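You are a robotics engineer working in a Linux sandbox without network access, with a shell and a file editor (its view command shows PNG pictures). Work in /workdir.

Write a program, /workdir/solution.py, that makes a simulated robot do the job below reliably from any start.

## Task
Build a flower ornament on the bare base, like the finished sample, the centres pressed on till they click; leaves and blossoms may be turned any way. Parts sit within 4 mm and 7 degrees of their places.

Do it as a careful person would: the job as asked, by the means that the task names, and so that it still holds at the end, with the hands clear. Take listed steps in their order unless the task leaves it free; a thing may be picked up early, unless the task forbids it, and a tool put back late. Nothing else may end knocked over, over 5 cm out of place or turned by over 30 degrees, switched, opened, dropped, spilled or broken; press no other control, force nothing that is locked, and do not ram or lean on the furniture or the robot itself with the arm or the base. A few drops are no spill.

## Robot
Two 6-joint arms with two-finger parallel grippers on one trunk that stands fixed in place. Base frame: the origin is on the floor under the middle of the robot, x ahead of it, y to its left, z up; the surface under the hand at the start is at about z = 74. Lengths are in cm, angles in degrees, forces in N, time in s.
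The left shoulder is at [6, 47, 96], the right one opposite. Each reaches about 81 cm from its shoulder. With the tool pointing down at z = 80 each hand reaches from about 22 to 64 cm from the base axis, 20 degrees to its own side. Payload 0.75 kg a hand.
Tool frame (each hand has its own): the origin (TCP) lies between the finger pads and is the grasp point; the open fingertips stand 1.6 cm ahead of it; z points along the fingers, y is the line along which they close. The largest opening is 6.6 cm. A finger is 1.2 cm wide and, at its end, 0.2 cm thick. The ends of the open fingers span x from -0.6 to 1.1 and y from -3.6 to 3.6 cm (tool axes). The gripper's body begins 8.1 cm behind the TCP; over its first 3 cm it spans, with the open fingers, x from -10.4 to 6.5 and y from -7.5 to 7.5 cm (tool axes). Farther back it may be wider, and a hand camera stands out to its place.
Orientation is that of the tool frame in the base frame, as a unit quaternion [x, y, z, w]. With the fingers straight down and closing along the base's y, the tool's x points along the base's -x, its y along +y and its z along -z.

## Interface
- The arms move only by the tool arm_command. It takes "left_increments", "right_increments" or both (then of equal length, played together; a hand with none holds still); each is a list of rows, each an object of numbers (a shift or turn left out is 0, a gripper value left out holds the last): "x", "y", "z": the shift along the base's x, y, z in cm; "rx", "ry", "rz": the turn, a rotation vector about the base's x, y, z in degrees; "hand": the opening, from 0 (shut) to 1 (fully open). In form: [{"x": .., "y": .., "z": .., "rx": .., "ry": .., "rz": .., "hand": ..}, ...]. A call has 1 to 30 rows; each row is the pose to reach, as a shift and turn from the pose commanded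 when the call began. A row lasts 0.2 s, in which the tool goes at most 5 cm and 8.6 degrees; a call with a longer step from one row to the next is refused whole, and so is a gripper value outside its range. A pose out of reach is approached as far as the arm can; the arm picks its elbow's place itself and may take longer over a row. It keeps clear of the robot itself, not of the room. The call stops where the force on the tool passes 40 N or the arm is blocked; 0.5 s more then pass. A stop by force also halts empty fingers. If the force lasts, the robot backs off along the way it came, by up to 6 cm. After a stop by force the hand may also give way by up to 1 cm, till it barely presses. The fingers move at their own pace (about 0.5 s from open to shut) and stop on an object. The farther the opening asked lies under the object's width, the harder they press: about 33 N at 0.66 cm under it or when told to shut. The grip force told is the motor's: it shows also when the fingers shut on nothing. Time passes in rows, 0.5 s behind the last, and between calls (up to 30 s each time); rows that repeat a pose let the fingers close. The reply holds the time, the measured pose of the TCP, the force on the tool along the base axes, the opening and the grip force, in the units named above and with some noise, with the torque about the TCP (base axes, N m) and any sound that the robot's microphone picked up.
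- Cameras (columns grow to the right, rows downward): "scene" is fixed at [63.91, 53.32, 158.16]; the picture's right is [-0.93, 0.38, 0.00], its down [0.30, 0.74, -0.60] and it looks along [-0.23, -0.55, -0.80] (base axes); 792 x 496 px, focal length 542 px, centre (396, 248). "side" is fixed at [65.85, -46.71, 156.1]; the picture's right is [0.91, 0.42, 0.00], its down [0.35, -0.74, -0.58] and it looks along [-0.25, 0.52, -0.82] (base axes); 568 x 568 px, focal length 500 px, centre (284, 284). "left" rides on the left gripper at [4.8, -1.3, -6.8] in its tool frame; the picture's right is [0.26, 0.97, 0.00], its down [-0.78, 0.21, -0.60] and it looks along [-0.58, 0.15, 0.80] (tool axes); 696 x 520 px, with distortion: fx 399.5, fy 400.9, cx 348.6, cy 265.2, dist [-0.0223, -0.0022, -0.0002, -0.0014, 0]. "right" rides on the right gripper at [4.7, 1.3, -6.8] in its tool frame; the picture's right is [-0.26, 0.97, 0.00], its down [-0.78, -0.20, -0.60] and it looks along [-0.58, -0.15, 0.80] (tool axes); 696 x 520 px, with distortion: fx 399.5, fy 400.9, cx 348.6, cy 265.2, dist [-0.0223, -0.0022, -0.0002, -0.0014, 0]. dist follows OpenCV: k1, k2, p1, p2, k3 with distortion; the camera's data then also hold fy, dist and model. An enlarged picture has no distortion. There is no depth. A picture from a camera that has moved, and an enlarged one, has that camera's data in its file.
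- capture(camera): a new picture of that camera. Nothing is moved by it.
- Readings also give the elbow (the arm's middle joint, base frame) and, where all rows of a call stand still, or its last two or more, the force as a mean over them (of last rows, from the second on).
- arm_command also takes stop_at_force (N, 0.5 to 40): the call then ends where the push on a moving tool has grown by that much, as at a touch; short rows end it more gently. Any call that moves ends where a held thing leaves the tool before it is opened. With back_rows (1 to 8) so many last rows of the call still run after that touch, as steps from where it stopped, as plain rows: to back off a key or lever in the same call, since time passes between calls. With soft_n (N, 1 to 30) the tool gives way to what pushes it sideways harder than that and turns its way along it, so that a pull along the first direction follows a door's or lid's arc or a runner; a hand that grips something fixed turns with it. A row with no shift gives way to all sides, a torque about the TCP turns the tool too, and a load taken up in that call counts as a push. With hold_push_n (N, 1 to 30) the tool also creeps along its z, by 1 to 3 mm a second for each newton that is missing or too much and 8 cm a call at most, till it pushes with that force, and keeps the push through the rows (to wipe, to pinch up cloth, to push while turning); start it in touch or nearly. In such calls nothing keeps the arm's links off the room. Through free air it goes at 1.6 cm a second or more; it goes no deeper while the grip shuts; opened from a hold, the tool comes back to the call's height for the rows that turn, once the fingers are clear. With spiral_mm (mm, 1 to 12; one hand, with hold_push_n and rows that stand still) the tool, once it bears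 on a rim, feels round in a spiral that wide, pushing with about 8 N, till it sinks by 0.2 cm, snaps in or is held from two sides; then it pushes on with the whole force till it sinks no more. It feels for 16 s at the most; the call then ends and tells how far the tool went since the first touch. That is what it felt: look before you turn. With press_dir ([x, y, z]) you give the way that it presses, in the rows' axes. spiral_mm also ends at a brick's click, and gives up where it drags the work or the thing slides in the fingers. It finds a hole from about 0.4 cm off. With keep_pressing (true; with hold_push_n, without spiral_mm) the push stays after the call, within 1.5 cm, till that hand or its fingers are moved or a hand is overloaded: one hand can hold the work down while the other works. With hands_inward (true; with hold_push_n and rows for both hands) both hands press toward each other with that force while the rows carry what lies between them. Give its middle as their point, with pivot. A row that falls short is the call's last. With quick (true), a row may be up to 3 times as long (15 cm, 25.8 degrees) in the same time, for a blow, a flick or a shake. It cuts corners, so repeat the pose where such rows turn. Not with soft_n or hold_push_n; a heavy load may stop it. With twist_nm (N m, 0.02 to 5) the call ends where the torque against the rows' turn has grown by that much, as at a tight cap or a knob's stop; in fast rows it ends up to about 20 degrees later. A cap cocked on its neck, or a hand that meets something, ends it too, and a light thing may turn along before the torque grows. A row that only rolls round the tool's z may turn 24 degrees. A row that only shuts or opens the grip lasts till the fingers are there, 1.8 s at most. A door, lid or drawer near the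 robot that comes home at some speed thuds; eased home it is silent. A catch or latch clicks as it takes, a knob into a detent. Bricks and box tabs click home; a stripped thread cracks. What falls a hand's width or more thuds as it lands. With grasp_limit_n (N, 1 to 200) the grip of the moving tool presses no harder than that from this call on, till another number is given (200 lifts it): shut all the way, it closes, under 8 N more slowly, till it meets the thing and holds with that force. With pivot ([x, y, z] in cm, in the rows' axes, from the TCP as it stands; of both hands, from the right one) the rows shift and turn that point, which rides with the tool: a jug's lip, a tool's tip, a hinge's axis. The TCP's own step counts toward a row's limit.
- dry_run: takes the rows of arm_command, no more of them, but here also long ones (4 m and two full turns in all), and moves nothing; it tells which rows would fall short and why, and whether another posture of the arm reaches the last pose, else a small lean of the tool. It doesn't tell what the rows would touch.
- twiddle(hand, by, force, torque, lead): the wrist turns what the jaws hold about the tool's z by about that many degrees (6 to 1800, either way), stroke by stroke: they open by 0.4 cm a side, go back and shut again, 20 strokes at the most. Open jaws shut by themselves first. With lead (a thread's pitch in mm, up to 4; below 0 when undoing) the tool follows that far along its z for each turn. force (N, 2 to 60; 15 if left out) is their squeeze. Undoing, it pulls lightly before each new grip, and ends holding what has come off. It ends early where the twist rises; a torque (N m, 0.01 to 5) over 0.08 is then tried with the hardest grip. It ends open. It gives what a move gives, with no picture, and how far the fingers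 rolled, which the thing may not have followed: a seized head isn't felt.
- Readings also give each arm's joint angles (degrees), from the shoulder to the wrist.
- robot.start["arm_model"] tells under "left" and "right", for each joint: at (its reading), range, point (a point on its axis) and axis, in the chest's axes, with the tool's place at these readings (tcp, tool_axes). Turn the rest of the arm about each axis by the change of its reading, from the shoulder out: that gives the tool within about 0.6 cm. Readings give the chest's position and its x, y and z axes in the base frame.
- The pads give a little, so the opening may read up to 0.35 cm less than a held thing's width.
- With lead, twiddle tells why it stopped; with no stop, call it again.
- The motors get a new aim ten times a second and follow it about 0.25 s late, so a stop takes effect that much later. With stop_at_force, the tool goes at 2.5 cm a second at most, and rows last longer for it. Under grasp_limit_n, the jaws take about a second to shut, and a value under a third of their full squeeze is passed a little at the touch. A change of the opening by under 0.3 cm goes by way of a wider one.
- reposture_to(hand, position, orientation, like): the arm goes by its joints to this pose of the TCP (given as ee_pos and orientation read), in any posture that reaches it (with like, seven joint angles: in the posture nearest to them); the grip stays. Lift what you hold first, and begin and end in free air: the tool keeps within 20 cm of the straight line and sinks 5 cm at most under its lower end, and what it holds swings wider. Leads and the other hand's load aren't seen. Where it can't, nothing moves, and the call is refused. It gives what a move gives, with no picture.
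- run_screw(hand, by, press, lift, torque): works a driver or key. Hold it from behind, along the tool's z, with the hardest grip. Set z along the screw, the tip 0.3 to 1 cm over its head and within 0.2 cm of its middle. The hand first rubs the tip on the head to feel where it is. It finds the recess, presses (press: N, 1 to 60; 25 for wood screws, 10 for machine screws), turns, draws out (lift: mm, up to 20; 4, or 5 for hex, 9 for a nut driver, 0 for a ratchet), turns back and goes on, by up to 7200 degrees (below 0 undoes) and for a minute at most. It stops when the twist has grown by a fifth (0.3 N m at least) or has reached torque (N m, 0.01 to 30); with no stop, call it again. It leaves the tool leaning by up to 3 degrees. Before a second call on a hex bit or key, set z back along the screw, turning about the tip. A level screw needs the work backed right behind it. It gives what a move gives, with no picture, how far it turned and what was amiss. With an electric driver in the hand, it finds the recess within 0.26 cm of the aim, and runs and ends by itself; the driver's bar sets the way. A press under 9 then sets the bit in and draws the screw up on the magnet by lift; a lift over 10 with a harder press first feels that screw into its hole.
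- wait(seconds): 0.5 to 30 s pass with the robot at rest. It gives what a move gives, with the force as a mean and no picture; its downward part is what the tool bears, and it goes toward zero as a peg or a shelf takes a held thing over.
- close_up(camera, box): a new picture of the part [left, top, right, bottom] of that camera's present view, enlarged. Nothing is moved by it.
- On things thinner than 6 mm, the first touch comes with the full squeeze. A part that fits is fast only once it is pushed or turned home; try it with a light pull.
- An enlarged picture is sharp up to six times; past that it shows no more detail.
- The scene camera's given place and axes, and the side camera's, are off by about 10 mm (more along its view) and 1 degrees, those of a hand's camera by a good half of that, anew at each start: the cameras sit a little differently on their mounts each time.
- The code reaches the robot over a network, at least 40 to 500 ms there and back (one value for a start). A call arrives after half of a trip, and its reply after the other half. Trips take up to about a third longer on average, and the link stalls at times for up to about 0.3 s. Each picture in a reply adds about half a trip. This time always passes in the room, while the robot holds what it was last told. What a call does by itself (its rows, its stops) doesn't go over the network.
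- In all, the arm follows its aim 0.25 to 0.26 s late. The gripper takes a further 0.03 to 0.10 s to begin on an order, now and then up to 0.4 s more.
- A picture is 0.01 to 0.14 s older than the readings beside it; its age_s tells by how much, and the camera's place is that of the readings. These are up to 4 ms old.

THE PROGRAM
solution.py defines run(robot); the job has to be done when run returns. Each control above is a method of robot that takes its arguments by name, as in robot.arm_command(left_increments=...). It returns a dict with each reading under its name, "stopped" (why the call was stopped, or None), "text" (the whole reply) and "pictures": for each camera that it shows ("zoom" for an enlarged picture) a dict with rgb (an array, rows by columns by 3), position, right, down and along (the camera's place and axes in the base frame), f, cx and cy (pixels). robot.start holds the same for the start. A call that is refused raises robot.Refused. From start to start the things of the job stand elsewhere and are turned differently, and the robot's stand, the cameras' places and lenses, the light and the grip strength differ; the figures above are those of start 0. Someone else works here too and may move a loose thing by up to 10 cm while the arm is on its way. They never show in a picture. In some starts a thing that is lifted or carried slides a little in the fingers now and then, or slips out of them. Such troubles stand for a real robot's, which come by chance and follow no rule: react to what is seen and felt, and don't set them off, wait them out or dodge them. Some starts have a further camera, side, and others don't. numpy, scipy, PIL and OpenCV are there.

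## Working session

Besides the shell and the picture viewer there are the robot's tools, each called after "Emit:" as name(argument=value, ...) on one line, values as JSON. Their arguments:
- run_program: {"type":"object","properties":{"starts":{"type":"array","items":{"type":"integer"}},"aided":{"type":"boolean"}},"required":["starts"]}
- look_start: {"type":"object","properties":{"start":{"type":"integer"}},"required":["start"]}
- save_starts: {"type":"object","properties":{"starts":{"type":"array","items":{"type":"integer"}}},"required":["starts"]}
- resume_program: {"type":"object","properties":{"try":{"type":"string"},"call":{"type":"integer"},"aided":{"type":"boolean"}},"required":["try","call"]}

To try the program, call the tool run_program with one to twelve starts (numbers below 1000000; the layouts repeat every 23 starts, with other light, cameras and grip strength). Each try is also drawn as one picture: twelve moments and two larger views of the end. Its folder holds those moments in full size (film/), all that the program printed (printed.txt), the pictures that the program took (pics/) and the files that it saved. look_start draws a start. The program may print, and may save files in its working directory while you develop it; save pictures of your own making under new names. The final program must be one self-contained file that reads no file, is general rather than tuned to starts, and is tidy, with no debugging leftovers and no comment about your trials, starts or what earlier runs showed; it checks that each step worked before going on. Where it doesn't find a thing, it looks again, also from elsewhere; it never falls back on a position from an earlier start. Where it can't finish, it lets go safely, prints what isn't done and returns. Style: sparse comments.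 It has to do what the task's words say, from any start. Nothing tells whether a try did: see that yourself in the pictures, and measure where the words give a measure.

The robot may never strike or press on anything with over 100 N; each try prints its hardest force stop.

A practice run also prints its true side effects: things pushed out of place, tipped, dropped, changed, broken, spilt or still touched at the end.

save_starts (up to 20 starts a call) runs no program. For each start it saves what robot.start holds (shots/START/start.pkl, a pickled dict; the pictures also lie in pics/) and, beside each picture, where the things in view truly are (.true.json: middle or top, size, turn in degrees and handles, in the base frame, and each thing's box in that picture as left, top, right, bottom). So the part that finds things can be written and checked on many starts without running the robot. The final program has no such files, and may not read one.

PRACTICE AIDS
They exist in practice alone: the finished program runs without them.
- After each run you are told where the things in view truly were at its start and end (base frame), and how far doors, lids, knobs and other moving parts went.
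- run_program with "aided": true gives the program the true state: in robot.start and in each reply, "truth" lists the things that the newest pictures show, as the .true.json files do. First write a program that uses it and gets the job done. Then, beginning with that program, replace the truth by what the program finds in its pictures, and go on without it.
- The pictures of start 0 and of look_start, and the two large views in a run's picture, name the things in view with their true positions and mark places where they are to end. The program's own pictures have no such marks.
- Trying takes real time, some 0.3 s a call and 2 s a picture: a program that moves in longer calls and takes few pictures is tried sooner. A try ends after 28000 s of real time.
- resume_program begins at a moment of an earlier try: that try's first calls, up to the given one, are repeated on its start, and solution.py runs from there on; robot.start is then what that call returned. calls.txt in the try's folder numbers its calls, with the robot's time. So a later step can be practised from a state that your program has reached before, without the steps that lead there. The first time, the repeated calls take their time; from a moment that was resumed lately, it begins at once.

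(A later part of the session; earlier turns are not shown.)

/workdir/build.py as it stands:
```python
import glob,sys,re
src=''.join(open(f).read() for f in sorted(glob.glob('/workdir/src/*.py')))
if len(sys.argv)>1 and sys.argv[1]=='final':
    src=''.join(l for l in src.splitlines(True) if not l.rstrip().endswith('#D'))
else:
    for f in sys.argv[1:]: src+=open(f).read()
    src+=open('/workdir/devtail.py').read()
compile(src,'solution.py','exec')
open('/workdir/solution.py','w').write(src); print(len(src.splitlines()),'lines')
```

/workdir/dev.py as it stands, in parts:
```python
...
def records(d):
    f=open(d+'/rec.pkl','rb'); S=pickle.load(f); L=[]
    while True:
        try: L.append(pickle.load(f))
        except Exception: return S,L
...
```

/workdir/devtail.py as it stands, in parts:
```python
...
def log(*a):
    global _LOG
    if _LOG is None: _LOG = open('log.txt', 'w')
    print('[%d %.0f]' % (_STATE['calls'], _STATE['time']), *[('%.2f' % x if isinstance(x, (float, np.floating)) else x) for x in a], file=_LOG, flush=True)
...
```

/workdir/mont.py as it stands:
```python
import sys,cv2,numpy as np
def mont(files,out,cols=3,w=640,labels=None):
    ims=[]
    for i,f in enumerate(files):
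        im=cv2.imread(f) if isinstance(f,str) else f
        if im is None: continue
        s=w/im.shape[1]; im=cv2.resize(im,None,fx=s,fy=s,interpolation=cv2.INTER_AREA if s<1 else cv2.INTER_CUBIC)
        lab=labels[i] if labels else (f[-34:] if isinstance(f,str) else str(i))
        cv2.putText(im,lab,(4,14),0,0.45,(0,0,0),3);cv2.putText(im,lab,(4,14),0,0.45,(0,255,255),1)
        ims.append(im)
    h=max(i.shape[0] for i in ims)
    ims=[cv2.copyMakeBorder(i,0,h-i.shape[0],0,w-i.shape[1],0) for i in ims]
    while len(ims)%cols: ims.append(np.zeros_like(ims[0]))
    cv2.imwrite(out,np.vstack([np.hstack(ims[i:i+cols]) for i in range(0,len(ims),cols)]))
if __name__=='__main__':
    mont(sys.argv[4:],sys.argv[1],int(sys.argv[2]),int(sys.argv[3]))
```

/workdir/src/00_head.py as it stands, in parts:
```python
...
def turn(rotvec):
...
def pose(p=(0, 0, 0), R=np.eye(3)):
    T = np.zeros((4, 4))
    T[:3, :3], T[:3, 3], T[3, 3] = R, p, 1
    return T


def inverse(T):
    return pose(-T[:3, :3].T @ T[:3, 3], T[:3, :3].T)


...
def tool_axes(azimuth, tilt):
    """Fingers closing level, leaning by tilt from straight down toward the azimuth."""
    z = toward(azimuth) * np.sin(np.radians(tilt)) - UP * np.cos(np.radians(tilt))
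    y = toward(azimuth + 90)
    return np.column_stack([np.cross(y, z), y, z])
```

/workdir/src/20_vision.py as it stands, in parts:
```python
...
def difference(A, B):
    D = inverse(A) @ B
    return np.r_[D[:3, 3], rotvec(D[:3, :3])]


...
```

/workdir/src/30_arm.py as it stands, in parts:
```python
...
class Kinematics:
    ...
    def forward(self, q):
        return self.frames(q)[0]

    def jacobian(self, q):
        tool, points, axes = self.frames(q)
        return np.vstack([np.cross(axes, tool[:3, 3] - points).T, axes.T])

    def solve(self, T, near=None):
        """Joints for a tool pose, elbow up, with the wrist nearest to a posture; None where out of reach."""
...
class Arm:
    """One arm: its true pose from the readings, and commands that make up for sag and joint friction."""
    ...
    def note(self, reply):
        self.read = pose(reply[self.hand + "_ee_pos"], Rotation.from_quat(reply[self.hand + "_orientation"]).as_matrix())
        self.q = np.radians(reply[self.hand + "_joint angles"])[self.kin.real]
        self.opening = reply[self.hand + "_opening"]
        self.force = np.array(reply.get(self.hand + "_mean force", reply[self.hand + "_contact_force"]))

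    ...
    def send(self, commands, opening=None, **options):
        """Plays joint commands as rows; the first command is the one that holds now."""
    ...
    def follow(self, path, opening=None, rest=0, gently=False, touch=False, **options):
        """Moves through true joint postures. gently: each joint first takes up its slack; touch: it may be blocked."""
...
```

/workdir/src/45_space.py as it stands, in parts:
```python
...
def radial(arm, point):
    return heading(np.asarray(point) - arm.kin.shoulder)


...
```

View /workdir/start0/pics/000_scene.png

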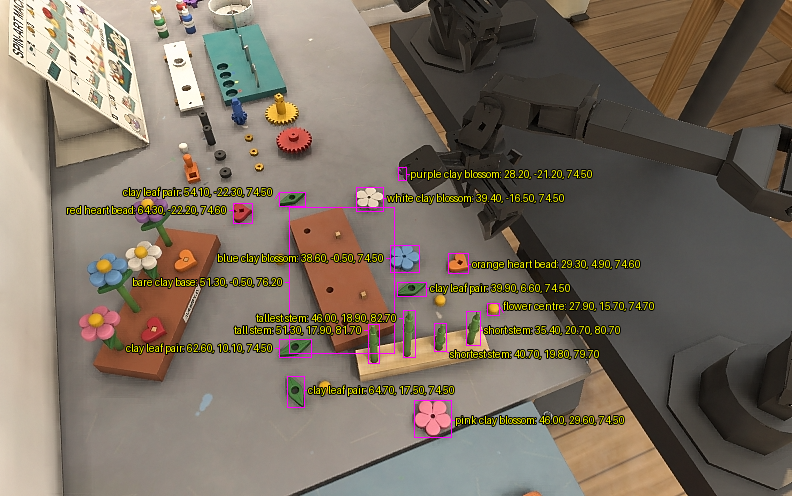

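```bash
cd /workdir && ls runs | tail -5; grep -n "JOB\|dip\|lower\|press\|FAIL\|at part\|hold " runs/016_start12/log.txt | cut -c1-200 | head -70; cat runs/016_start12/calls.txt | tail -5
```

```text
014_start0
015_start0
015_start3
016_start12
016_start3
228:[49 70] JOB the red heart -0.08 right (-90, -0.64, -0.0) 26 True [ 53.07 -23.6   73.98]
231:[55 96]   at part [-0.08 -0.09 -0.02]
233:[58 100]   hold 4.24 [-0.06  0.1  -0.06  0.19  0.22  0.24] 0.92 13.83
234:[60 107]   hold 4.24 [-0.    0.03 -0.01 -0.56 -0.06  0.05] 0.92 13.96
241:[72 123]   dip [ 0.05 -0.02  0.17] [-0.    0.01 -0.48] [-0.5  0.   1.1]
242:[73 125]   lower [ 0.05 -0.08  0.02] [-3.6 -5.4  1.9]
245:[77 130] JOB the orange heart -2.23 right (-42, 0.39, -0.0) 26 False [ 43.8  -18.11  73.98]
248:[83 144]   at part [-0.05  0.07  0.04]
250:[86 147]   hold 3.52 [-0.04 -0.12 -0.05 -0.48 -0.27  2.92] 0.84 12.94
251:[89 156]   hold 3.52 [ 0.02 -0.01  0.   -0.25 -0.27  0.44] 0.97 12.97
252:[92 162] JOB the orange heart -0.04 left (-90, -0.64, -0.0) 19 True [35.32  6.23 74.  ]
255:[99 179]   at part [-0.05 -0.04 -0.07]
257:[102 184]   hold 4.23 [ 0.02 -0.05 -0.04  0.09 -0.1  -0.55] 0.98 13.63
258:[104 187]   hold 4.23 [ 0.01  0.   -0.03  0.49 -0.63  0.68] 0.68 13.72
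263:[113 200]   dip [0.03 0.02 0.14] [ 0.01 -0.05 -0.39] [-0.3 -0.1  1.4]
264:[114 202]   lower [-0.05 -0.07  0.11] [-3.8  2.8  1.6]
267:[118 207] JOB the stem of the 9.6 cm stem -0.27 left (96, 0.0, 0.0) 38 True [36.62 25.46 74.82]
270:[124 219]   at part [-0.07  0.    0.02]
272:[127 223]   hold 1.08 [-0.04  0.2   0.    1.53 -0.31 -0.6 ] 0.90 16.77
273:[129 227]   hold 1.08 [-0.   -0.   -0.01  0.16  0.11  0.54] 0.75 16.67
279:[141 241]   dip [-0.05 -0.13  0.25] [-0.12 -0.09 -0.06] [-1.3  0.1  5.3]
280:[146 248]   dip [-0.01 -0.06  0.34] [-0.09 -0.09 -0.09] [-0.8 -0.3  2.3]
283:[150 253]   dip [0.05 0.01 0.48] [-0.31 -0.18  0.01] [-2.1  4.   3.5]
284:[154 259]   dip [ 0.01 -0.04  0.37] [-0.07  0.02 -0.28] [0.6 0.1 1.9]
285:[155 260]   lower [-0.04  0.06  0.83] [-0.1  1.9  0.8]
286:[156 262]   lower [-0.05  0.02  0.16] [0.1 1.  1.4]
287:[157 263]   lower [-0.06  0.    0.13] [-0.72  0.76  1.46]
290:[161 268] JOB the leaf of the 9.6 cm stem -0.01 left (0, 0.0, -0.0) 26 True [28.9  -7.81 73.97]
293:[166 283]   at part [ 0.05  0.08 -0.13]
295:[169 286]   hold 2.24 [ 0.01  0.03 -0.03  0.15 -0.68  0.25] 0.97 11.61
296:[171 290]   hold 2.24 [ 0.02  0.01 -0.03  0.05 -0.32  0.11] 0.97 11.57
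301:[183 306]   dip [ 0.02 -0.06  0.19] [ 0.03 -0.05 -0.37] [-0.5 -0.8  0.9]
302:[184 308]   lower [-0.03 -0.05  1.75] [ 0.1 -0.8  1.4]
303:[185 310]   lower [0.02 0.01 0.93] [-2.5  2.   0.9]
304:[186 311]   lower [ 0.06 -0.04  0.12] [-0.9 -0.9  1.8]
305:[187 313]   lower [-0.02 -0.01  0.08] [-2.2  1.7  1.3]
308:[191 318] JOB the blossom of the 9.6 cm stem -0.30 right (144, 0.57, 0.0) 32 True [ 53.16 -16.16  74.03]
311:[198 331]   at part [-0.09  0.07 -0.04]
313:[201 335]   hold 5.50 [ 0.15 -0.04 -0.07  0.43 -0.12 -0.15] 0.90 15.96
314:[204 343]   hold 5.50 [ 0.01 -0.01 -0.01 -0.29 -0.37 -0.48] 0.80 16.04
319:[215 359]   dip [ 0.11 -0.    0.28] [-0.02  0.16 -0.3 ] [ 0.2 -2.   0.9]
320:[216 361]   lower [-0.21  0.16  0.91] [-0.2  0.1  0.9]
321:[217 363]   lower [-0.2   0.26  0.38] [-0.3 -0.4  0.6]
322:[218 364]   lower [-0.12  0.18  0.19] [0.1 1.5 0.5]
323:[219 365]   lower [-0.1   0.17  0.16] [0.7  1.23 0.69]
326:[223 370] JOB the centre of the 9.6 cm stem -0.01 left (192, 0.0, 0.0) 26 True [28.13  7.91 73.98]
329:[231 390]   at part [ 0.11 -0.16 -0.04]
331:[234 393]   hold 1.82 [ 0.05 -0.04  0.06 -0.77  0.86 -0.71] 1.00 4.51
332:[236 398]   hold 1.82 [ 0.02  0.    0.01 -0.2  -0.06 -0.19] 1.00 4.50
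337:[246 413]   dip [0.02 0.04 0.31] [ 0.02 -0.   -0.41] [ 0.  -0.6  0.9]
338:[247 415]   lower [0.1  0.12 0.12] [-1.1  1.8  2.2]
339:[249 418]   press 10 [ 0.2   0.07 -0.03] [ 0.24  0.09 -0.01] []
340:[251 422]   press 20 [ 0.18  0.01 -0.17] [ 0.29  0.   -0.17] []
341:[253 425]   press 30 [ 0.2  -0.03 -0.2 ] [ 0.23 -0.01 -0.15] []
344:[257 430] JOB the stem of the 11.6 cm stem -0.00 left (108, 0.0, 0.0) 38 True [31.28 24.57 74.85]
347:[264 448]   at part [ 0.17 -0.1   0.06]
349:[267 452]   hold 1.04 [ 0.05  0.05 -0.04 -0.4  -0.86 -3.12] 0.91 15.99
350:[270 461]   hold 1.04 [ 0.03 -0.04 -0.01 -0.24 -0.03  0.73] 0.72 15.97
356:[276 466] FAILED the part could not be seen well against its seat
272 462.4 s close_up
273 465.9 s arm_command
274 466.1 s close_up
275 467.0 s close_up
276 467.8 s close_up
```

```bash
cd /workdir && grep -n "JOB\|dip\|lower\|press\|FAIL\|sight" runs/016_start3/log.txt | cut -c1-220 | head -40; python3 - <<'E'
from dev import *
S,L=records('runs/016_start12')
for i,(n,kw,r) in enumerate(L):
    if 'snap' in r.get('text',''):
        print(i,n,len(kw.get('left_increments',kw.get('right_increments'))),r['text'][:1500])
E
```

```text
144:[58 65] JOB the red heart -2.36 right (138, -0.39, -0.0) 42 True [ 44.51 -25.52  73.95]
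151:[70 98]   sight right [ 0.89 11.67  1.    3.11  0.98 15.92] [10.4   3.11  0.  ] True off [-0.21 -0.19  2.95] hand [ 0.01 -0.    0.   -0.01 -0.04  0.12] lean [0. 0.]
152:[72 103]   sight left [ 0.99  5.87  0.99  3.2   0.98 25.36] [5.81 3.16 0.  ] True off [-0.36 -0.01  2.89] hand [-0.12  0.18 -0.06  0.67  0.13 -0.7 ] lean [0. 0.]
153:[74 105]   sight right [ 0.96 11.56  1.    1.44  0.96 11.67] [11.08  1.44  0.  ] False off [0.03 0.09 1.54] hand [-0.04  0.07 -0.03  0.3  -0.19 -0.57] lean [0. 0.]
154:[75 105]   sight left [ 0.99  6.45  0.91  1.22  0.97 23.87] [6.36 1.11 0.  ] False off [-0.08  0.2   1.52] hand [-0.12  0.17 -0.06  0.55  0.   -0.89] lean [0. 0.]
155:[79 111]   dip [ 0.05 -0.02  0.14] [-0.19 -0.05  0.01] [-4.6 -5.4  2.6]
156:[85 119]   dip [-0.04  0.    0.41] [-0.21  0.04 -0.05] [-4.6 -5.6  4.4]
157:[87 120]   sight right [ 0.93 11.15  0.    0.    0.94  8.62] [10.4  0.   0. ] False off [ 0.24 -0.27  1.17] hand [-0.01  0.02 -0.01  0.28  0.05  0.22] lean [0. 0.]
158:[88 120]   sight left [ 0.97  8.61  0.79  0.37  1.   25.85] [8.34 0.29 0.  ] False off [ 0.16 -0.2   1.14] hand [-0.06  0.08 -0.03  0.49  0.2  -0.03] lean [0. 0.]
159:[93 128]   dip [-0.14 -0.03  0.4 ] [-0.22  0.05 -0.02] [-1.4 -3.1  5. ]
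160:[97 134]   dip [0.05 0.01 0.26] [ 0.02 -0.05 -0.15] [-1.1 -1.4  1.7]
161:[99 135]   sight right [ 0.79 10.58  1.    1.22  0.96 11.36] [8.37 1.22 0.  ] False off [ 0.05 -0.09  1.51] hand [-0.01 -0.   -0.    0.33  0.05  0.71] lean [0. 0.]
162:[100 135]   sight left [ 0.82  6.43  0.83  1.09  0.99 24.02] [5.29 0.9  0.  ] False off [-0.02 -0.03  1.48] hand [-0.04  0.04 -0.02  0.44  0.05  0.58] lean [0. 0.]
163:[102 139]   dip [0.04 0.02 0.41] [-0.26  0.16  0.07] [-3.4 -4.8  1.5]
164:[108 146]   dip [ 0.11 -0.09  0.08] [-0.13  0.15  0.07] [-3.3 -2.8  1.9]
165:[108 146] FAILED the part did not go on
247 arm_command 7 time: 417.1
left_ee_pos: [42.88, 7.18, 85.51]
left_orientation: [0.647, 0.731, -0.14, 0.166]
left_contact_force: [-3.6, 2.3, 12.2]
left_mean force: [-2.16, 2.29, 12.54]
left_torque: [0.01, -0.02, 0.0]
left_opening: 1.82
left_grip_force: 33.5
left_joint angles: [41.4, 32.8, 0.0, 85.9, 23.2, 44.1, -56.0]
left_elbow: [21.71, 33.0, 118.02]
right_ee_pos: [37.91, -1.89, 95.52]
right_orientation: [-0.447, 0.862, 0.104, 0.216]
right_contact_force: [-0.3, -1.5, 0.4]
right_mean force: [-1.03, -2.04, -0.19]
right_torque: [0.0, 0.04, -0.02]
right_opening: 6.61
right_grip_force: 0.0
right_joint angles: [55.1, 22.8, 0.0, 83.0, -1.2, 46.6, 0.8]
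right_elbow: [15.94, -33.05, 121.55]
left joints allow a turn about the tool's z of: [120.0, -230.0]
chest position: [-0.02, -0.0, 96.01]
chest axes: [[1.0, 0.0, 0.0002], [0.0, 1.0, 0.0], [-0.0002, 0.0, 1.0]]
heard: snap
```

```bash
cd /workdir && cat > t11.py <<'E'
from dev import *
d=sys.argv[1]; hand=sys.argv[2]; a,b=int(sys.argv[3]),int(sys.argv[4])
S,L=records(d)
class M: start=S
arm=Arm(M,hand); kin=arm.kin
cmd=arm.read.copy(); qc=arm.q.copy(); qr=arm.q.copy(); pr=arm.read.copy()
off=inverse(kin.forward(arm.q))@arm.read
for i,(n,kw,r) in enumerate(L):
    if n!='arm_command' or hand+'_increments' not in kw: continue
    row=kw[hand+'_increments'][-1]
    old=cmd
    cmd=pose(cmd[:3,3]+[row['x'],row['y'],row['z']],turn(np.radians([row['rx'],row['ry'],row['rz']]))@cmd[:3,:3])
    arm.note(r); q=kin.solve(arm.read@inverse(off),arm.q); c=kin.solve(cmd@inverse(off),arm.q)
    if q is None or c is None: continue
    if a<=i+1<=b: print(i+1,len(kw[hand+'_increments']),'dcmd',np.degrees(c-qc),'dq',np.degrees(q-qr),'lag',np.degrees(c-q),'dp',(arm.read-pr)[:3,3])
    qc,qr,pr=c,q,arm.read
print(np.degrees(qr))
E
python3 t11.py runs/016_start3 right 73 108; python3 t11.py runs/016_start12 left 137 157
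```

```text
73 7 dcmd [-0.76  0.26  3.03 -0.6  -2.79  1.84] dq [-0.5   0.57  1.51 -0.2  -2.22  1.59] lag [-0.    0.94 -2.21 -0.85  1.41  0.64] dp [ 0.1  -0.39 -1.37]
76 2 dcmd [ 0.49 -1.31  0.27 -0.72 -0.36  0.48] dq [-0.04  0.07 -0.03 -0.55  0.07  0.19] lag [ 0.53 -0.45 -1.91 -1.02  0.98  0.93] dp [ 0.11 -0.11 -0.02]
77 2 dcmd [ 0.17 -0.2   0.49 -0.27 -0.32  0.3 ] dq [ 0.19 -0.16  1.03 -0.88 -0.84  0.86] lag [ 0.51 -0.49 -2.45 -0.41  1.5   0.38] dp [-0.23  0.03 -0.31]
78 2 dcmd [ 0.05 -0.09 -1.08  0.63  0.6  -0.7 ] dq [ 0.12 -0.05 -0.22  0.3   0.39 -0.21] lag [ 0.45 -0.53 -3.3  -0.08  1.71 -0.12] dp [-0.1   0.1   0.13]
79 6 dcmd [-0.02  2.2  -0.29 -0.8  -1.06  1.01] dq [ 0.01  0.38 -0.26 -0.17 -0.73  0.18] lag [ 0.41  1.29 -3.33 -0.7   1.37  0.72] dp [ 0.07  0.22 -0.15]
80 4 dcmd [-0.4  -2.3   1.23  0.85  0.98 -1.05] dq [-0.11 -0.51  0.77  0.29  0.29 -0.29] lag [ 0.12 -0.5  -2.87 -0.14  2.06 -0.05] dp [-0.1  -0.31  0.  ]
81 2 dcmd [ 0.44  0.03 -1.27  0.03  0.24 -0.04] dq [-0.04  0.01 -1.05  0.64  0.99 -0.52] lag [ 0.6  -0.47 -3.09 -0.75  1.31  0.43] dp [0.17 0.07 0.51]
82 2 dcmd [ 0.07 -0.03  1.27 -0.76 -0.8   0.81] dq [ 0.12 -0.05  0.81 -1.14 -1.25  0.9 ] lag [ 0.55 -0.45 -2.63 -0.38  1.76  0.34] dp [-0.06  0.12 -0.2 ]
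83 2 dcmd [-0.01  1.39 -1.21  0.72  0.83 -0.77] dq [ 0.04  0.11 -1.02  0.88  1.42 -0.79] lag [ 0.5   0.84 -2.82 -0.53  1.17  0.35] dp [0.   0.   0.27]
84 2 dcmd [-0.43 -1.41  1.5  -0.66 -0.95  0.8 ] dq [-0.04 -0.15  0.78 -0.49 -0.92  0.49] lag [ 0.11 -0.42 -2.1  -0.71  1.14  0.66] dp [-0.02 -0.03 -0.17]
85 7 dcmd [-0.01  2.37 -1.29 -0.41 -0.51  0.52] dq [ 0.03  0.73 -0.33 -0.67 -0.69  0.83] lag [ 0.08  1.23 -3.06 -0.44  1.32  0.35] dp [ 0.09  0.13 -0.47]
86 5 dcmd [ 0.   -2.31  1.26  0.85  0.97 -1.06] dq [-0.01 -0.42  0.31  1.24  1.06 -1.18] lag [ 0.09 -0.67 -2.11 -0.83  1.23  0.48] dp [-0.27 -0.23  0.  ]
89 2 dcmd [ 0.5   2.04 -2.79 -0.56  1.43  0.84] dq [ 0.13  0.23 -1.62 -0.77  1.12  0.78] lag [ 0.46  1.14 -3.28 -0.62  1.54  0.54] dp [0.35 0.19 0.75]
90 2 dcmd [-0.01  0.05  1.16  0.46 -0.48  0.05] dq [-0.02  0.07  0.29  0.24 -0.53  0.31] lag [ 0.46  1.12 -2.41 -0.39  1.59  0.28] dp [-0.08  0.06 -0.23]
91 2 dcmd [ 0.    0.03  0.05 -0.49  0.64 -0.64] dq [ 0.    0.06  0.35 -0.16  0.74 -0.72] lag [ 0.46  1.09 -2.71 -0.72  1.49  0.36] dp [-0.14 -0.36 -0.41]
92 2 dcmd [-0.   -1.36 -0.97  0.4  -0.62  0.81] dq [ 0.01  0.1  -0.67  0.4  -0.26  0.44] lag [ 0.45 -0.37 -3.01 -0.73  1.14  0.72] dp [0.12 0.32 0.34]
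93 7 dcmd [-0.    2.22  0.84 -1.09 -0.64  0.62] dq [ 0.01  0.43  0.28 -1.2  -1.06  0.78] lag [ 0.44  1.42 -2.45 -0.61  1.57  0.56] dp [ 0.1   0.04 -0.42]
94 4 dcmd [-0.4  -2.31  0.35  0.83  0.96 -1.05] dq [-0.11 -0.28  0.43  1.12  0.39 -0.97] lag [ 0.15 -0.61 -2.53 -0.89  2.14  0.48] dp [-0.18 -0.2  -0.14]
95 4 dcmd [ 0.45 -0.15 -1.12 -0.52  0.39  0.58] dq [ 0.02 -0.1  -0.1  -0.88  0.37  0.67] lag [ 0.58 -0.65 -3.55 -0.54  2.15  0.38] dp [ 0.14 -0.12  0.22]
96 2 dcmd [ 0.04 -0.11 -0.1   0.71  0.13 -0.72] dq [ 0.05 -0.02 -0.63  1.09  0.82 -1.1 ] lag [ 0.58 -0.75 -3.03 -0.92  1.46  0.76] dp [-0.09  0.1   0.22]
97 7 dcmd [ 0.01  2.14  0.96 -1.18 -1.38  1.52] dq [ 0.08  0.11  0.93 -1.35 -1.41  1.37] lag [ 0.51  1.29 -3.   -0.74  1.49  0.91] dp [-0.04  0.05 -0.42]
98 5 dcmd [-0.4  -2.24 -0.68  0.87  1.02 -1.11] dq [ 0.01 -0.21 -0.54  0.56  0.85 -0.59] lag [ 0.11 -0.75 -3.14 -0.43  1.67  0.39] dp [0.04 0.02 0.44]
101 2 dcmd [ 0.01  1.7  -0.86  0.18  0.66  0.7 ] dq [-0.03 -0.08 -0.11  0.1   0.35  0.67] lag [ 0.15  1.03 -3.89 -0.35  1.98  0.42] dp [ 0.03 -0.07  0.11]
102 7 dcmd [ 0.03  1.06 -0.31 -0.99 -1.02  0.57] dq [ 0.04  0.93 -0.82 -0.97 -0.64  0.67] lag [ 0.15  1.16 -3.38 -0.36  1.59  0.32] dp [ 0.23  0.21 -0.35]
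103 4 dcmd [ 0.4  -2.29  1.23  0.83  0.97 -1.04] dq [ 0.06 -0.43  0.23  1.22  0.99 -1.21] lag [ 0.49 -0.71 -2.38 -0.76  1.57  0.48] dp [-0.3  -0.12  0.08]
104 2 dcmd [-0.42 -0.18  0.24 -0.62 -0.59  0.75] dq [ 0.03 -0.27  0.49 -0.8  -0.71  0.74] lag [ 0.03 -0.61 -2.63 -0.58  1.69  0.5 ] dp [0.06 0.07 0.18]
105 2 dcmd [-0.05  0.02 -1.02  0.63  0.66 -0.68] dq [-0.05 -0.04 -0.47  0.77  0.7  -0.81] lag [ 0.04 -0.56 -3.18 -0.72  1.65  0.63] dp [ 0.01 -0.03  0.18]
106 2 dcmd [-0.01  1.32  1.09 -0.57 -0.56  0.77] dq [-0.03 -0.03  0.07 -0.4  -0.39  0.56] lag [ 0.05  0.8  -2.16 -0.88  1.47  0.84] dp [0.1  0.04 0.09]
107 2 dcmd [ 0.    0.04  0.17  0.4   0.44 -0.51] dq [ 0.02  0.05  0.57  0.2   0.06 -0.21] lag [ 0.04  0.78 -2.55 -0.68  1.86  0.54] dp [-0.22 -0.18 -0.49]
108 6 dcmd [-0.01  0.96 -1.33 -0.97 -0.99  1.18] dq [ 0.01  0.62 -0.85 -1.   -0.19  1.22] lag [ 0.02  1.12 -3.04 -0.65  1.06  0.5 ] dp [ 0.29  0.12 -0.03]
[ 48.97  62.47  46.7  -32.1   36.99  45.9 ]
137 2 dcmd [ 0.18  0.35 -1.35  0.46  0.9   0.42] dq [ 0.39  0.78 -0.8  -0.1   1.06  0.56] lag [-0.09  0.27 -1.52  1.02  0.18 -0.32] dp [-0.21 -0.11 -0.25]
138 2 dcmd [-0.45 -1.52  1.14  0.08 -0.73 -0.54] dq [-0.01 -0.2   0.72  0.03 -0.98 -0.  ] lag [-0.53 -1.05 -1.09  1.07  0.43 -0.86] dp [-0.08 -0.04 -0.22]
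139 2 dcmd [-0.04 -0.09 -1.12  0.06  0.67 -0.03] dq [-0.11 -0.06 -0.68  0.5   1.   -0.59] lag [-0.47 -1.08 -1.53  0.63  0.09 -0.31] dp [0.04 0.08 0.34]
140 2 dcmd [ 0.42 -0.05  1.07 -0.63 -0.74  0.79] dq [-0.01 -0.07  0.44 -0.66 -0.93  0.65] lag [-0.03 -1.06 -0.9   0.66  0.28 -0.16] dp [ 0.15 -0.1  -0.07]
141 7 dcmd [ 0.02  2.13  0.08 -0.11 -0.53  0.61] dq [ 0.09  0.19  0.33 -0.27 -0.53  0.58] lag [-0.1   0.89 -1.15  0.83  0.28 -0.13] dp [-0.05 -0.05 -0.31]
142 4 dcmd [-0.39 -2.15 -1.06  0.68  1.18 -1.2 ] dq [ 0.06 -0.07 -0.27  0.3   0.89 -0.27] lag [-0.55 -1.19 -1.94  1.21  0.58 -1.06] dp [-0.11  0.12  0.19]
143 2 dcmd [-0.06 -0.08 -0.12  0.16  0.03 -0.28] dq [-0.08 -0.02 -0.08  0.12  0.09 -0.32] lag [-0.52 -1.24 -1.99  1.24  0.51 -1.01] dp [0.04 0.04 0.04]
144 2 dcmd [-0.01 -0.07 -0.07  0.09 -0.43 -0.1 ] dq [-0.11 -0.07 -0.42  0.52 -0.02 -0.43] lag [-0.42 -1.24 -1.64  0.82  0.1  -0.69] dp [ 0.06 -0.15  0.17]
145 2 dcmd [ 0.46 -0.02  1.08 -0.63 -0.03  0.67] dq [-0.01 -0.25  0.57 -0.37 -0.41  0.18] lag [ 0.05 -1.02 -1.12  0.57  0.48 -0.2 ] dp [0.02 0.09 0.  ]
146 7 dcmd [ 0.06  2.26  0.02 -0.28 -0.55  0.77] dq [ 0.12  0.42  0.24 -0.54 -0.53  1.06] lag [-0.01  0.82 -1.35  0.82  0.46 -0.48] dp [-0.01 -0.06 -0.43]
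147 4 dcmd [ 0.01 -2.13 -1.09  0.67  1.19 -1.2 ] dq [ 0.07 -0.45 -0.38  0.37  1.04 -0.87] lag [-0.08 -0.86 -2.06  1.12  0.61 -0.81] dp [-0.09  0.05  0.58]
150 8 dcmd [-0.02  2.32  0.01 -0.61 -1.2   1.22] dq [-0.02  0.7  -0.3  -0.38 -0.83  0.59] lag [-0.08  0.76 -1.75  0.89  0.24 -0.18] dp [ 0.18 -0.27 -0.47]
151 4 dcmd [-0.4  -2.14  0.75  0.66  1.18 -1.19] dq [-0.    0.03 -0.11  0.54  1.01 -0.64] lag [-0.48 -1.41 -0.89  1.01  0.4  -0.73] dp [-0.19  0.28 -0.02]
152 2 dcmd [-0.02 -0.28  0.15 -0.41 -0.57  0.51] dq [-0.06 -0.45  0.09 -0.03 -0.28  0.04] lag [-0.44 -1.24 -0.83  0.63  0.1  -0.26] dp [ 0.09 -0.09  0.36]
153 2 dcmd [ 0.41 -0.    0.08 -0.01  0.01 -0.  ] dq [-0.01 -0.05  0.07 -0.    0.09 -0.03] lag [-0.02 -1.19 -0.83  0.62  0.02 -0.23] dp [-0.01  0.06  0.02]
154 7 dcmd [ 0.02  2.16  0.22 -0.29 -0.82  0.73] dq [ 0.02  0.53  0.29 -0.13 -0.81  0.65] lag [-0.02  0.44 -0.9   0.46  0.01 -0.15] dp [-0.04 -0.06 -0.65]
155 4 dcmd [-0.01  0.82  0.17 -0.28 -0.75  0.69] dq [-0.01  1.1  -0.03 -0.17 -0.63  0.52] lag [-0.02  0.16 -0.71  0.36 -0.12  0.03] dp [-0.01 -0.01 -1.  ]
156 4 dcmd [-0.01  0.9   0.12 -0.3  -0.77  0.72] dq [ 0.01  0.66  0.2  -0.41 -0.67  0.9 ] lag [-0.04  0.4  -0.79  0.47 -0.22 -0.15] dp [ 0.02  0.   -0.67]
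157 2 dcmd [ 0. -0.  0.  0.  0.  0.] dq [ 0.01 -0.07  0.23 -0.16 -0.26  0.09] lag [-0.05  0.47 -1.02  0.63  0.04 -0.24] dp [ 0.    0.   -0.03]
[ 53.04  43.2   67.6   10.38  30.82 -18.18]
```

```bash
cd /workdir && cat > t12.py <<'E'
from dev import *
np.set_printoptions(precision=3)
d=sys.argv[1]; hand=sys.argv[2]; a,b=int(sys.argv[3]),int(sys.argv[4])
S,L=records(d)
for i,(n,kw,r) in enumerate(L):
    if a<=i+1<=b and n=='arm_command': print(i+1,hand+'_increments' in kw,r[hand+'_ee_pos'],r[hand+'_orientation'],r[hand+'_joint angles'])
E
python3 t12.py runs/016_start12 right 137 157; python3 t12.py runs/016_start3 right 88 94
```

```text
137 False [48.84, -9.22, 92.66] [-0.664, 0.713, 0.159, 0.16] [34.3, 35.3, 0.0, 67.2, 23.2, 63.4, -59.7]
138 False [48.83, -9.23, 92.67] [-0.664, 0.713, 0.159, 0.16] [34.3, 35.3, 0.0, 67.2, 23.2, 63.4, -59.7]
139 False [48.84, -9.23, 92.67] [-0.664, 0.713, 0.159, 0.16] [34.3, 35.2, 0.0, 67.2, 23.2, 63.4, -59.7]
140 False [48.84, -9.23, 92.68] [-0.664, 0.713, 0.159, 0.16] [34.3, 35.2, 0.0, 67.2, 23.2, 63.4, -59.6]
141 False [48.83, -9.24, 92.71] [-0.664, 0.713, 0.159, 0.16] [34.3, 35.2, 0.0, 67.2, 23.2, 63.4, -59.6]
142 False [48.82, -9.24, 92.72] [-0.664, 0.713, 0.159, 0.16] [34.3, 35.1, 0.0, 67.3, 23.2, 63.4, -59.6]
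143 False [48.8, -9.27, 92.74] [-0.664, 0.713, 0.159, 0.16] [34.3, 35.1, 0.0, 67.3, 23.2, 63.5, -59.6]
144 False [48.79, -9.27, 92.75] [-0.664, 0.713, 0.159, 0.16] [34.3, 35.1, 0.0, 67.3, 23.2, 63.5, -59.6]
145 False [48.79, -9.27, 92.76] [-0.664, 0.713, 0.159, 0.16] [34.3, 35.1, 0.0, 67.3, 23.2, 63.5, -59.6]
146 False [48.79, -9.28, 92.79] [-0.664, 0.713, 0.159, 0.16] [34.3, 35.0, 0.0, 67.3, 23.2, 63.5, -59.6]
147 False [48.79, -9.26, 92.8] [-0.664, 0.713, 0.158, 0.16] [34.3, 35.0, 0.0, 67.3, 23.2, 63.5, -59.6]
150 False [48.79, -9.27, 92.84] [-0.664, 0.713, 0.158, 0.16] [34.3, 35.0, 0.0, 67.4, 23.1, 63.5, -59.6]
151 False [48.78, -9.28, 92.84] [-0.664, 0.713, 0.158, 0.16] [34.3, 34.9, 0.0, 67.4, 23.1, 63.5, -59.6]
152 False [48.77, -9.28, 92.85] [-0.664, 0.713, 0.158, 0.16] [34.3, 34.9, 0.0, 67.4, 23.1, 63.5, -59.6]
153 False [48.77, -9.28, 92.86] [-0.664, 0.713, 0.158, 0.16] [34.3, 34.9, 0.0, 67.4, 23.1, 63.5, -59.6]
154 False [48.77, -9.29, 92.88] [-0.664, 0.713, 0.158, 0.16] [34.3, 34.9, 0.0, 67.4, 23.1, 63.5, -59.6]
155 False [48.78, -9.29, 92.91] [-0.665, 0.712, 0.158, 0.16] [34.3, 34.9, 0.0, 67.4, 23.1, 63.5, -59.6]
156 False [48.78, -9.29, 92.92] [-0.665, 0.712, 0.158, 0.16] [34.3, 34.8, 0.0, 67.4, 23.1, 63.5, -59.6]
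157 False [48.78, -9.29, 92.93] [-0.665, 0.712, 0.158, 0.16] [34.3, 34.8, 0.0, 67.4, 23.1, 63.5, -59.6]
89 True [56.31, 1.23, 80.59] [-0.195, 0.913, 0.058, 0.353] [48.8, 61.4, 0.0, 47.4, -30.8, 36.8, 43.9]
90 True [56.23, 1.29, 80.36] [-0.193, 0.914, 0.062, 0.352] [48.8, 61.4, 0.0, 47.9, -31.0, 36.1, 44.5]
91 True [56.09, 0.93, 79.95] [-0.199, 0.915, 0.052, 0.347] [48.9, 61.5, 0.0, 48.0, -30.8, 37.0, 43.7]
92 True [56.21, 1.25, 80.29] [-0.193, 0.915, 0.06, 0.35] [48.9, 61.6, 0.0, 47.6, -30.6, 36.6, 44.2]
93 True [56.31, 1.29, 79.87] [-0.196, 0.912, 0.06, 0.355] [48.9, 62.0, 0.0, 47.8, -31.7, 35.7, 44.8]
94 True [56.13, 1.09, 79.73] [-0.197, 0.915, 0.059, 0.348] [48.8, 61.8, 0.0, 48.1, -30.6, 36.1, 43.8]
```

```bash
cd /workdir && cat > t12.py <<'E'
from dev import *
np.set_printoptions(precision=2)
d=sys.argv[1]; hand=sys.argv[2]; a,b=int(sys.argv[3]),int(sys.argv[4])
S,L=records(d)
class M: start=S
arm=Arm(M,hand); kin=arm.kin
for i,(n,kw,r) in enumerate(L):
    if a<=i+1<=b and n=='arm_command':
        arm.note(r); row=kw.get(hand+'_increments',[{}])[-1]
        print(i+1,np.array([row.get(k,0) for k in ('x','y','z','rx','ry','rz')]),r[hand+'_ee_pos'],r[hand+'_orientation'],r[hand+'_joint angles'],difference(kin.forward(arm.q),arm.read)*[1,1,1,57,57,57])
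E
python3 t12.py runs/016_start12 left 150 158; python3 t12.py runs/016_start3 right 88 98
```

```text
150 [ 0.06  0.   -2.11  0.66  0.21 -0.02] [42.63, 6.61, 84.64] [-0.208, 0.919, 0.063, 0.33] [61.1, 43.8, 0.0, 72.8, -43.3, 66.5, 105.7] [-0.   -0.02 -0.02  0.06 -0.08 -0.02]
151 [0.03 0.6  1.55 0.1  0.27 0.46] [42.44, 6.89, 84.62] [-0.208, 0.919, 0.072, 0.326] [61.1, 43.7, 0.0, 72.8, -42.9, 67.4, 105.1] [ 0.07 -0.    0.03 -0.09  0.02 -0.03]
152 [ 0.16 -0.14  0.25 -0.68 -0.6  -0.1 ] [42.53, 6.8, 84.98] [-0.209, 0.919, 0.067, 0.327] [61.1, 43.3, 0.0, 72.8, -42.8, 67.1, 105.0] [-0.01  0.05  0.06 -0.15 -0.1  -0.14]
153 [-0.31 -0.23 -0.03  0.08  0.03 -0.41] [42.52, 6.86, 85.0] [-0.209, 0.919, 0.068, 0.327] [61.1, 43.3, 0.0, 72.8, -42.8, 67.4, 105.0] [-0.01  0.    0.05  0.03 -0.05 -0.1 ]
154 [-0.12  0.17 -2.1   1.14  0.66 -0.07] [42.48, 6.8, 84.35] [-0.209, 0.919, 0.066, 0.326] [61.1, 43.8, 0.0, 73.2, -43.0, 66.5, 105.7] [-0.   -0.01  0.03 -0.   -0.01 -0.11]
155 [ 0.01 -0.01 -0.83 -0.01  0.02 -0.03] [42.47, 6.79, 83.35] [-0.208, 0.92, 0.068, 0.325] [61.1, 44.9, 0.0, 73.2, -43.2, 65.8, 106.4] [-0.02  0.    0.02 -0.06 -0.01  0.03]
156 [ 0.01 -0.02 -0.88 -0.01  0.02 -0.03] [42.49, 6.79, 82.68] [-0.209, 0.919, 0.067, 0.326] [61.1, 45.6, 0.0, 73.3, -43.6, 65.2, 107.1] [ 0.01  0.02  0.02 -0.03  0.   -0.11]
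157 [-0. -0.  0. -0.  0. -0.] [42.49, 6.79, 82.65] [-0.208, 0.92, 0.066, 0.327] [61.1, 45.6, 0.0, 73.3, -43.6, 65.1, 107.2] [ 0.02  0.05  0.05  0.05 -0.08  0.08]
89 [-0.03  0.43 -0.68 -0.32 -0.05 -0.66] [56.31, 1.23, 80.59] [-0.195, 0.913, 0.058, 0.353] [48.8, 61.4, 0.0, 47.4, -30.8, 36.8, 43.9] [-0.01  0.02  0.    0.03 -0.1   0.02]
90 [-0.35 -0.19 -0.85 -0.24  0.92  0.06] [56.23, 1.29, 80.36] [-0.193, 0.914, 0.062, 0.352] [48.8, 61.4, 0.0, 47.9, -31.0, 36.1, 44.5] [ 0.01  0.06  0.01 -0.08  0.07  0.13]
91 [ 0.01 -0.26 -0.12 -1.25 -0.17  0.32] [56.09, 0.93, 79.95] [-0.199, 0.915, 0.052, 0.347] [48.9, 61.5, 0.0, 48.0, -30.8, 37.0, 43.7] [ 0.03 -0.1   0.07  0.09 -0.   -0.07]
92 [ 0.47  0.78  2.41  2.99 -1.31 -0.4 ] [56.21, 1.25, 80.29] [-0.193, 0.915, 0.06, 0.35] [48.9, 61.6, 0.0, 47.6, -30.6, 36.6, 44.2] [-0.1  -0.05 -0.    0.01 -0.06  0.11]
93 [-0.38 -0.61 -3.1  -2.14  1.08  0.19] [56.31, 1.29, 79.87] [-0.196, 0.912, 0.06, 0.355] [48.9, 62.0, 0.0, 47.8, -31.7, 35.7, 44.8] [-0.07 -0.03  0.04 -0.03 -0.13  0.16]
94 [ 0.44 -0.21  2.32  0.61 -0.51 -0.36] [56.13, 1.09, 79.73] [-0.197, 0.915, 0.059, 0.348] [48.8, 61.8, 0.0, 48.1, -30.6, 36.1, 43.8] [-0.05 -0.06  0.02 -0.02 -0.08  0.2 ]
95 [-0.01  0.6   0.97  0.71 -0.89 -0.02] [56.27, 0.97, 79.95] [-0.195, 0.914, 0.055, 0.351] [48.8, 61.7, 0.0, 47.9, -31.3, 36.6, 44.4] [-0.03 -0.05  0.04 -0.01 -0.15  0.08]
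96 [-0.12  0.12  0.11  0.05  0.26  0.31] [56.18, 1.07, 80.17] [-0.196, 0.915, 0.055, 0.347] [48.8, 61.7, 0.0, 47.3, -30.5, 37.3, 43.6] [ 0.02  0.03  0.   -0.1   0.01 -0.  ]
97 [-0.33 -0.39 -2.95 -1.09  0.93 -0.05] [56.14, 1.12, 79.75] [-0.197, 0.913, 0.057, 0.352] [48.9, 61.8, 0.0, 48.2, -31.7, 35.9, 44.8] [ 0.02 -0.02  0.02 -0.02 -0.02  0.04]
98 [ 0.68  0.06  2.97  1.29 -1.1  -0.36] [56.18, 1.14, 80.19] [-0.196, 0.914, 0.056, 0.351] [48.9, 61.5, 0.0, 47.9, -31.3, 36.6, 44.4] [-0.01  0.01  0.02 -0.03  0.01  0.03]
```

```bash
cd /workdir && cat > x5.py <<'E'

def run(robot):
    arm=Arm(robot,'right'); kin=arm.kin
    place=np.array([45,-15,96.]); q=kin.solve(pose(place,tool_axes(radial(arm,place)+15,28)))
    arm.follow([q],rest=3)
    c=arm.aim.copy()
    def step(j,d,rest=1):
        nonlocal c
        before=arm.read; q0=arm.q; n=c.copy(); n[j]+=np.radians(d)
        arm.send([c,n]+[n]*rest); c=n
        col=kin.jacobian(arm.q)[:3,j]; dp=(arm.read-before)[:3,3]; a=col@dp/(col@col)
        return '%.2f(%.2f)'%(np.degrees(a),np.linalg.norm(dp-a*col))
    for j,size,n in ((4,0.1,10),(3,0.12,10),(0,0.05,14),(2,0.12,12),(1,0.2,11),(4,0.3,4),(4,0.6,2),(3,0.4,4),(0,0.15,5)):
        log('joint',j,size,'lever',np.linalg.norm(kin.jacobian(arm.q)[:3,j]))
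        for s in (1,-1,1): log('  ',s,' '.join(step(j,s*size) for _ in range(n)))
E
python3 build.py x5.py
```

```text
2002 lines
```

Emit:
run_program(starts=[3], aided=true)

```text
start 3: the program ran to its end; ended at 229 s after 217 calls; force stops 0; side effects: none; picture: runs/017_start3/film.png
truly, at the start (base frame, cm): bare clay base middle [56.2, -5.1, 76.2], turned -114.0 degrees; short stem middle [30.8, 13.9, 80.7], turned -91.0 degrees; clay leaf pair middle [34.9, 22.0, 74.5], turned 63.0 degrees; pink clay blossom middle [25.7, 22.8, 74.5], turned 70.0 degrees; tallest stem middle [41.6, 13.7, 82.7], turned -91.0 degrees; clay leaf pair middle [27.0, -15.1, 74.5], turned -21.0 degrees; blue clay blossom middle [23.0, 0.1, 74.5], turned 16.0 degrees; shortest stem middle [36.2, 13.8, 79.7], turned -91.0 degrees; clay leaf pair middle [32.4, -4.0, 74.5], turned 108.0 degrees; white clay blossom middle [68.3, -25.9, 74.5], turned -27.0 degrees; tall stem middle [47.0, 13.6, 81.7], turned -91.0 degrees; clay leaf pair middle [32.6, -23.2, 74.5], turned -40.0 degrees; purple clay blossom middle [54.9, -27.4, 74.5], turned 164.0 degrees; red heart bead middle [44.3, -25.9, 74.6], turned -82.0 degrees; orange heart bead middle [40.3, -9.3, 74.6], turned 73.0 degrees; flower centre middle [19.7, 10.0, 74.7], turned -83.0 degrees
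truly, at the end (base frame, cm): bare clay base middle [56.2, -5.1, 76.2], turned -114.0 degrees; short stem middle [30.8, 13.9, 80.7], turned -91.0 degrees; clay leaf pair middle [34.9, 22.0, 74.5], turned 63.0 degrees; pink clay blossom middle [25.7, 22.8, 74.5], turned 70.0 degrees; tallest stem middle [41.6, 13.7, 82.7], turned -91.0 degrees; clay leaf pair middle [27.0, -15.1, 74.5], turned -21.0 degrees; blue clay blossom middle [23.0, 0.1, 74.5], turned 16.0 degrees; shortest stem middle [36.2, 13.8, 79.7], turned -91.0 degrees; clay leaf pair middle [32.4, -4.0, 74.5], turned 108.0 degrees; white clay blossom middle [68.3, -25.9, 74.5], turned -27.0 degrees; tall stem middle [47.0, 13.6, 81.7], turned -91.0 degrees; clay leaf pair middle [32.6, -23.2, 74.5], turned -40.0 degrees; purple clay blossom middle [54.9, -27.4, 74.5], turned 164.0 degrees; red heart bead middle [44.3, -25.9, 74.6], turned -82.0 degrees; orange heart bead middle [40.3, -9.3, 74.6], turned 73.0 degrees; flower centre middle [19.7, 10.0, 74.7], turned -83.0 degrees
```

```bash
cd /workdir && cat runs/017*/log.txt | cut -d']' -f2-
```

```text
 joint 4 0.10 lever 19.97
    1 0.07(0.08) 0.07(0.02) 0.23(0.09) 0.22(0.05) 0.07(0.02) 0.15(0.03) 0.02(0.02) 0.06(0.01) 0.33(0.04) 0.07(0.00)
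    -1 0.05(0.02) 0.08(0.01) -0.09(0.02) -0.09(0.03) 0.01(0.01) 0.01(0.01) 0.00(0.00) -0.01(0.01) -0.02(0.01) -0.46(0.03)
    1 0.01(0.01) -0.03(0.01) 0.06(0.01) 0.50(0.04) 0.01(0.01) 0.01(0.01) 0.02(0.01) 0.05(0.02) 0.66(0.04) -0.05(0.01)
 joint 3 0.12 lever 14.20
    1 0.00(0.00) 0.00(0.00) 0.12(0.01) 0.18(0.01) 0.00(0.00) 0.08(0.01) 0.02(0.01) -0.01(0.01) 0.66(0.07) 0.01(0.01)
    -1 -0.02(0.02) 0.01(0.01) -0.31(0.05) 0.00(0.00) 0.03(0.01) -0.05(0.00) 0.00(0.00) -0.71(0.01) 0.03(0.01) -0.04(0.02)
    1 0.00(0.00) -0.01(0.01) -0.03(0.01) 0.05(0.13) 0.01(0.01) -0.01(0.01) 0.68(0.05) 0.00(0.00) 0.00(0.00) 0.00(0.00)
 joint 0 0.05 lever 49.96
    1 0.00(0.00) 0.00(0.00) 0.00(0.00) 0.01(0.01) 0.01(0.01) 0.01(0.01) 0.02(0.00) 0.15(0.03) 0.03(0.00) 0.02(0.01) 0.03(0.02) 0.08(0.01) 0.01(0.01) 0.05(0.00)
    -1 0.01(0.01) 0.01(0.01) 0.04(0.02) 0.01(0.01) 0.00(0.01) 0.00(0.00) 0.01(0.01) 0.01(0.01) 0.02(0.00) -0.02(0.00) 0.00(0.01) -0.01(0.01) -0.10(0.01) -0.03(0.04)
    1 -0.01(0.01) -0.02(0.00) 0.00(0.01) -0.01(0.01) 0.00(0.00) 0.00(0.00) -0.02(0.01) 0.01(0.01) 0.00(0.00) 0.08(0.01) 0.00(0.00) 0.01(0.01) 0.00(0.00) 0.02(0.00)
 joint 2 0.12 lever 46.13
    1 -0.04(0.08) 0.03(0.04) 0.26(0.04) -0.01(0.01) 0.29(0.07) 0.02(0.08) -0.00(0.01) 0.34(0.07) 0.03(0.01) 0.21(0.03) 0.28(0.15) 0.00(0.00)
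    -1 0.01(0.01) -0.18(0.09) -0.00(0.01) 0.04(0.03) -0.01(0.01) -0.03(0.05) -0.32(0.07) -0.02(0.01) -0.00(0.01) -0.06(0.01) -0.22(0.07) -0.24(0.04)
    1 -0.17(0.07) -0.03(0.01) -0.00(0.04) 0.22(0.06) 0.10(0.08) 0.07(0.06) 0.09(0.03) 0.15(0.03) 0.11(0.10) 0.12(0.03) 0.03(0.09) 0.24(0.03)
 joint 1 0.20 lever 49.26
    1 0.16(0.12) -0.09(0.10) 0.06(0.02) 0.13(0.05) 0.41(0.13) 0.20(0.03) 0.35(0.06) 0.14(0.03) 0.19(0.03) 0.20(0.08) 0.11(0.05)
    -1 0.00(0.00) 0.00(0.00) 0.02(0.06) -0.02(0.07) -0.02(0.00) -0.03(0.07) -0.12(0.03) -0.20(0.05) -0.08(0.02) -0.21(0.03) -0.09(0.06)
    1 -0.05(0.06) -0.05(0.07) 0.03(0.08) -0.01(0.00) -0.03(0.04) -0.04(0.04) 0.15(0.05) 0.10(0.02) 0.21(0.01) 0.04(0.02) 0.26(0.01)
 joint 4 0.30 lever 19.97
    1 0.39(0.09) 0.35(0.03) 0.31(0.01) 0.27(0.02)
    -1 0.23(0.06) -0.06(0.01) -0.44(0.04) -0.56(0.10)
    1 0.27(0.03) 0.02(0.01) 0.48(0.02) 0.43(0.02)
 joint 4 0.60 lever 19.97
    1 0.43(0.02) 0.41(0.02)
    -1 -0.12(0.01) -0.50(0.09)
    1 0.58(0.02) 0.51(0.02)
 joint 3 0.40 lever 14.75
    1 -0.01(0.02) 0.97(0.03) 0.01(0.13) 0.68(0.09)
    -1 0.06(0.01) -0.56(0.05) -0.36(0.08) -0.60(0.05)
    1 -0.10(0.01) 0.97(0.02) 0.02(0.01) 0.68(0.06)
 joint 0 0.15 lever 48.37
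    1 0.01(0.01) 0.01(0.01) 0.22(0.00) 0.14(0.14) 0.18(0.01)
    -1 0.02(0.01) -0.00(0.02) -0.00(0.01) -0.17(0.02) -0.18(0.01)
    1 0.00(0.00) 0.00(0.00) 0.00(0.01) 0.03(0.01) 0.20(0.02)
 cpu 0.51
```

```bash
cd /workdir && cat > x5.py <<'E'

def run(robot):
    arm=Arm(robot,'right'); kin=arm.kin
    place=np.array([45,-15,96.]); q=kin.solve(pose(place,tool_axes(radial(arm,place)+15,28)))
    arm.follow([q],rest=3)
    c=arm.aim.copy()
    def step(j,d,w,rest=1):
        nonlocal c
        before=arm.read; q0=arm.q; n=c.copy(); n[j]+=np.radians(d)
        arm.send([c,n+np.radians(w),n]+[n]*rest); c=n
        col=kin.jacobian(arm.q)[:3,j]; dp=(arm.read-before)[:3,3]; a=col@dp/(col@col)
        return '%.2f(%.2f)'%(np.degrees(a),np.linalg.norm(dp-a*col))
    for _ in range(4): step(1,0.5,np.zeros(6))
    step(1,-0.4,np.zeros(6))
    for w in ([0,-0.3,0,0,0,0],[0,-0.6,0,0,0,0],[0,0,0,0,0,3]):
      for j,size,n in ((4,0.1,8),(3,0.12,8),(0,0.07,9)):
        log('joint',j,size,w)
        for s in (1,-1,1): log('  ',s,' '.join(step(j,s*size,np.array(w,float)) for _ in range(n)))
E
python3 build.py x5.py
```

```text
2005 lines
```

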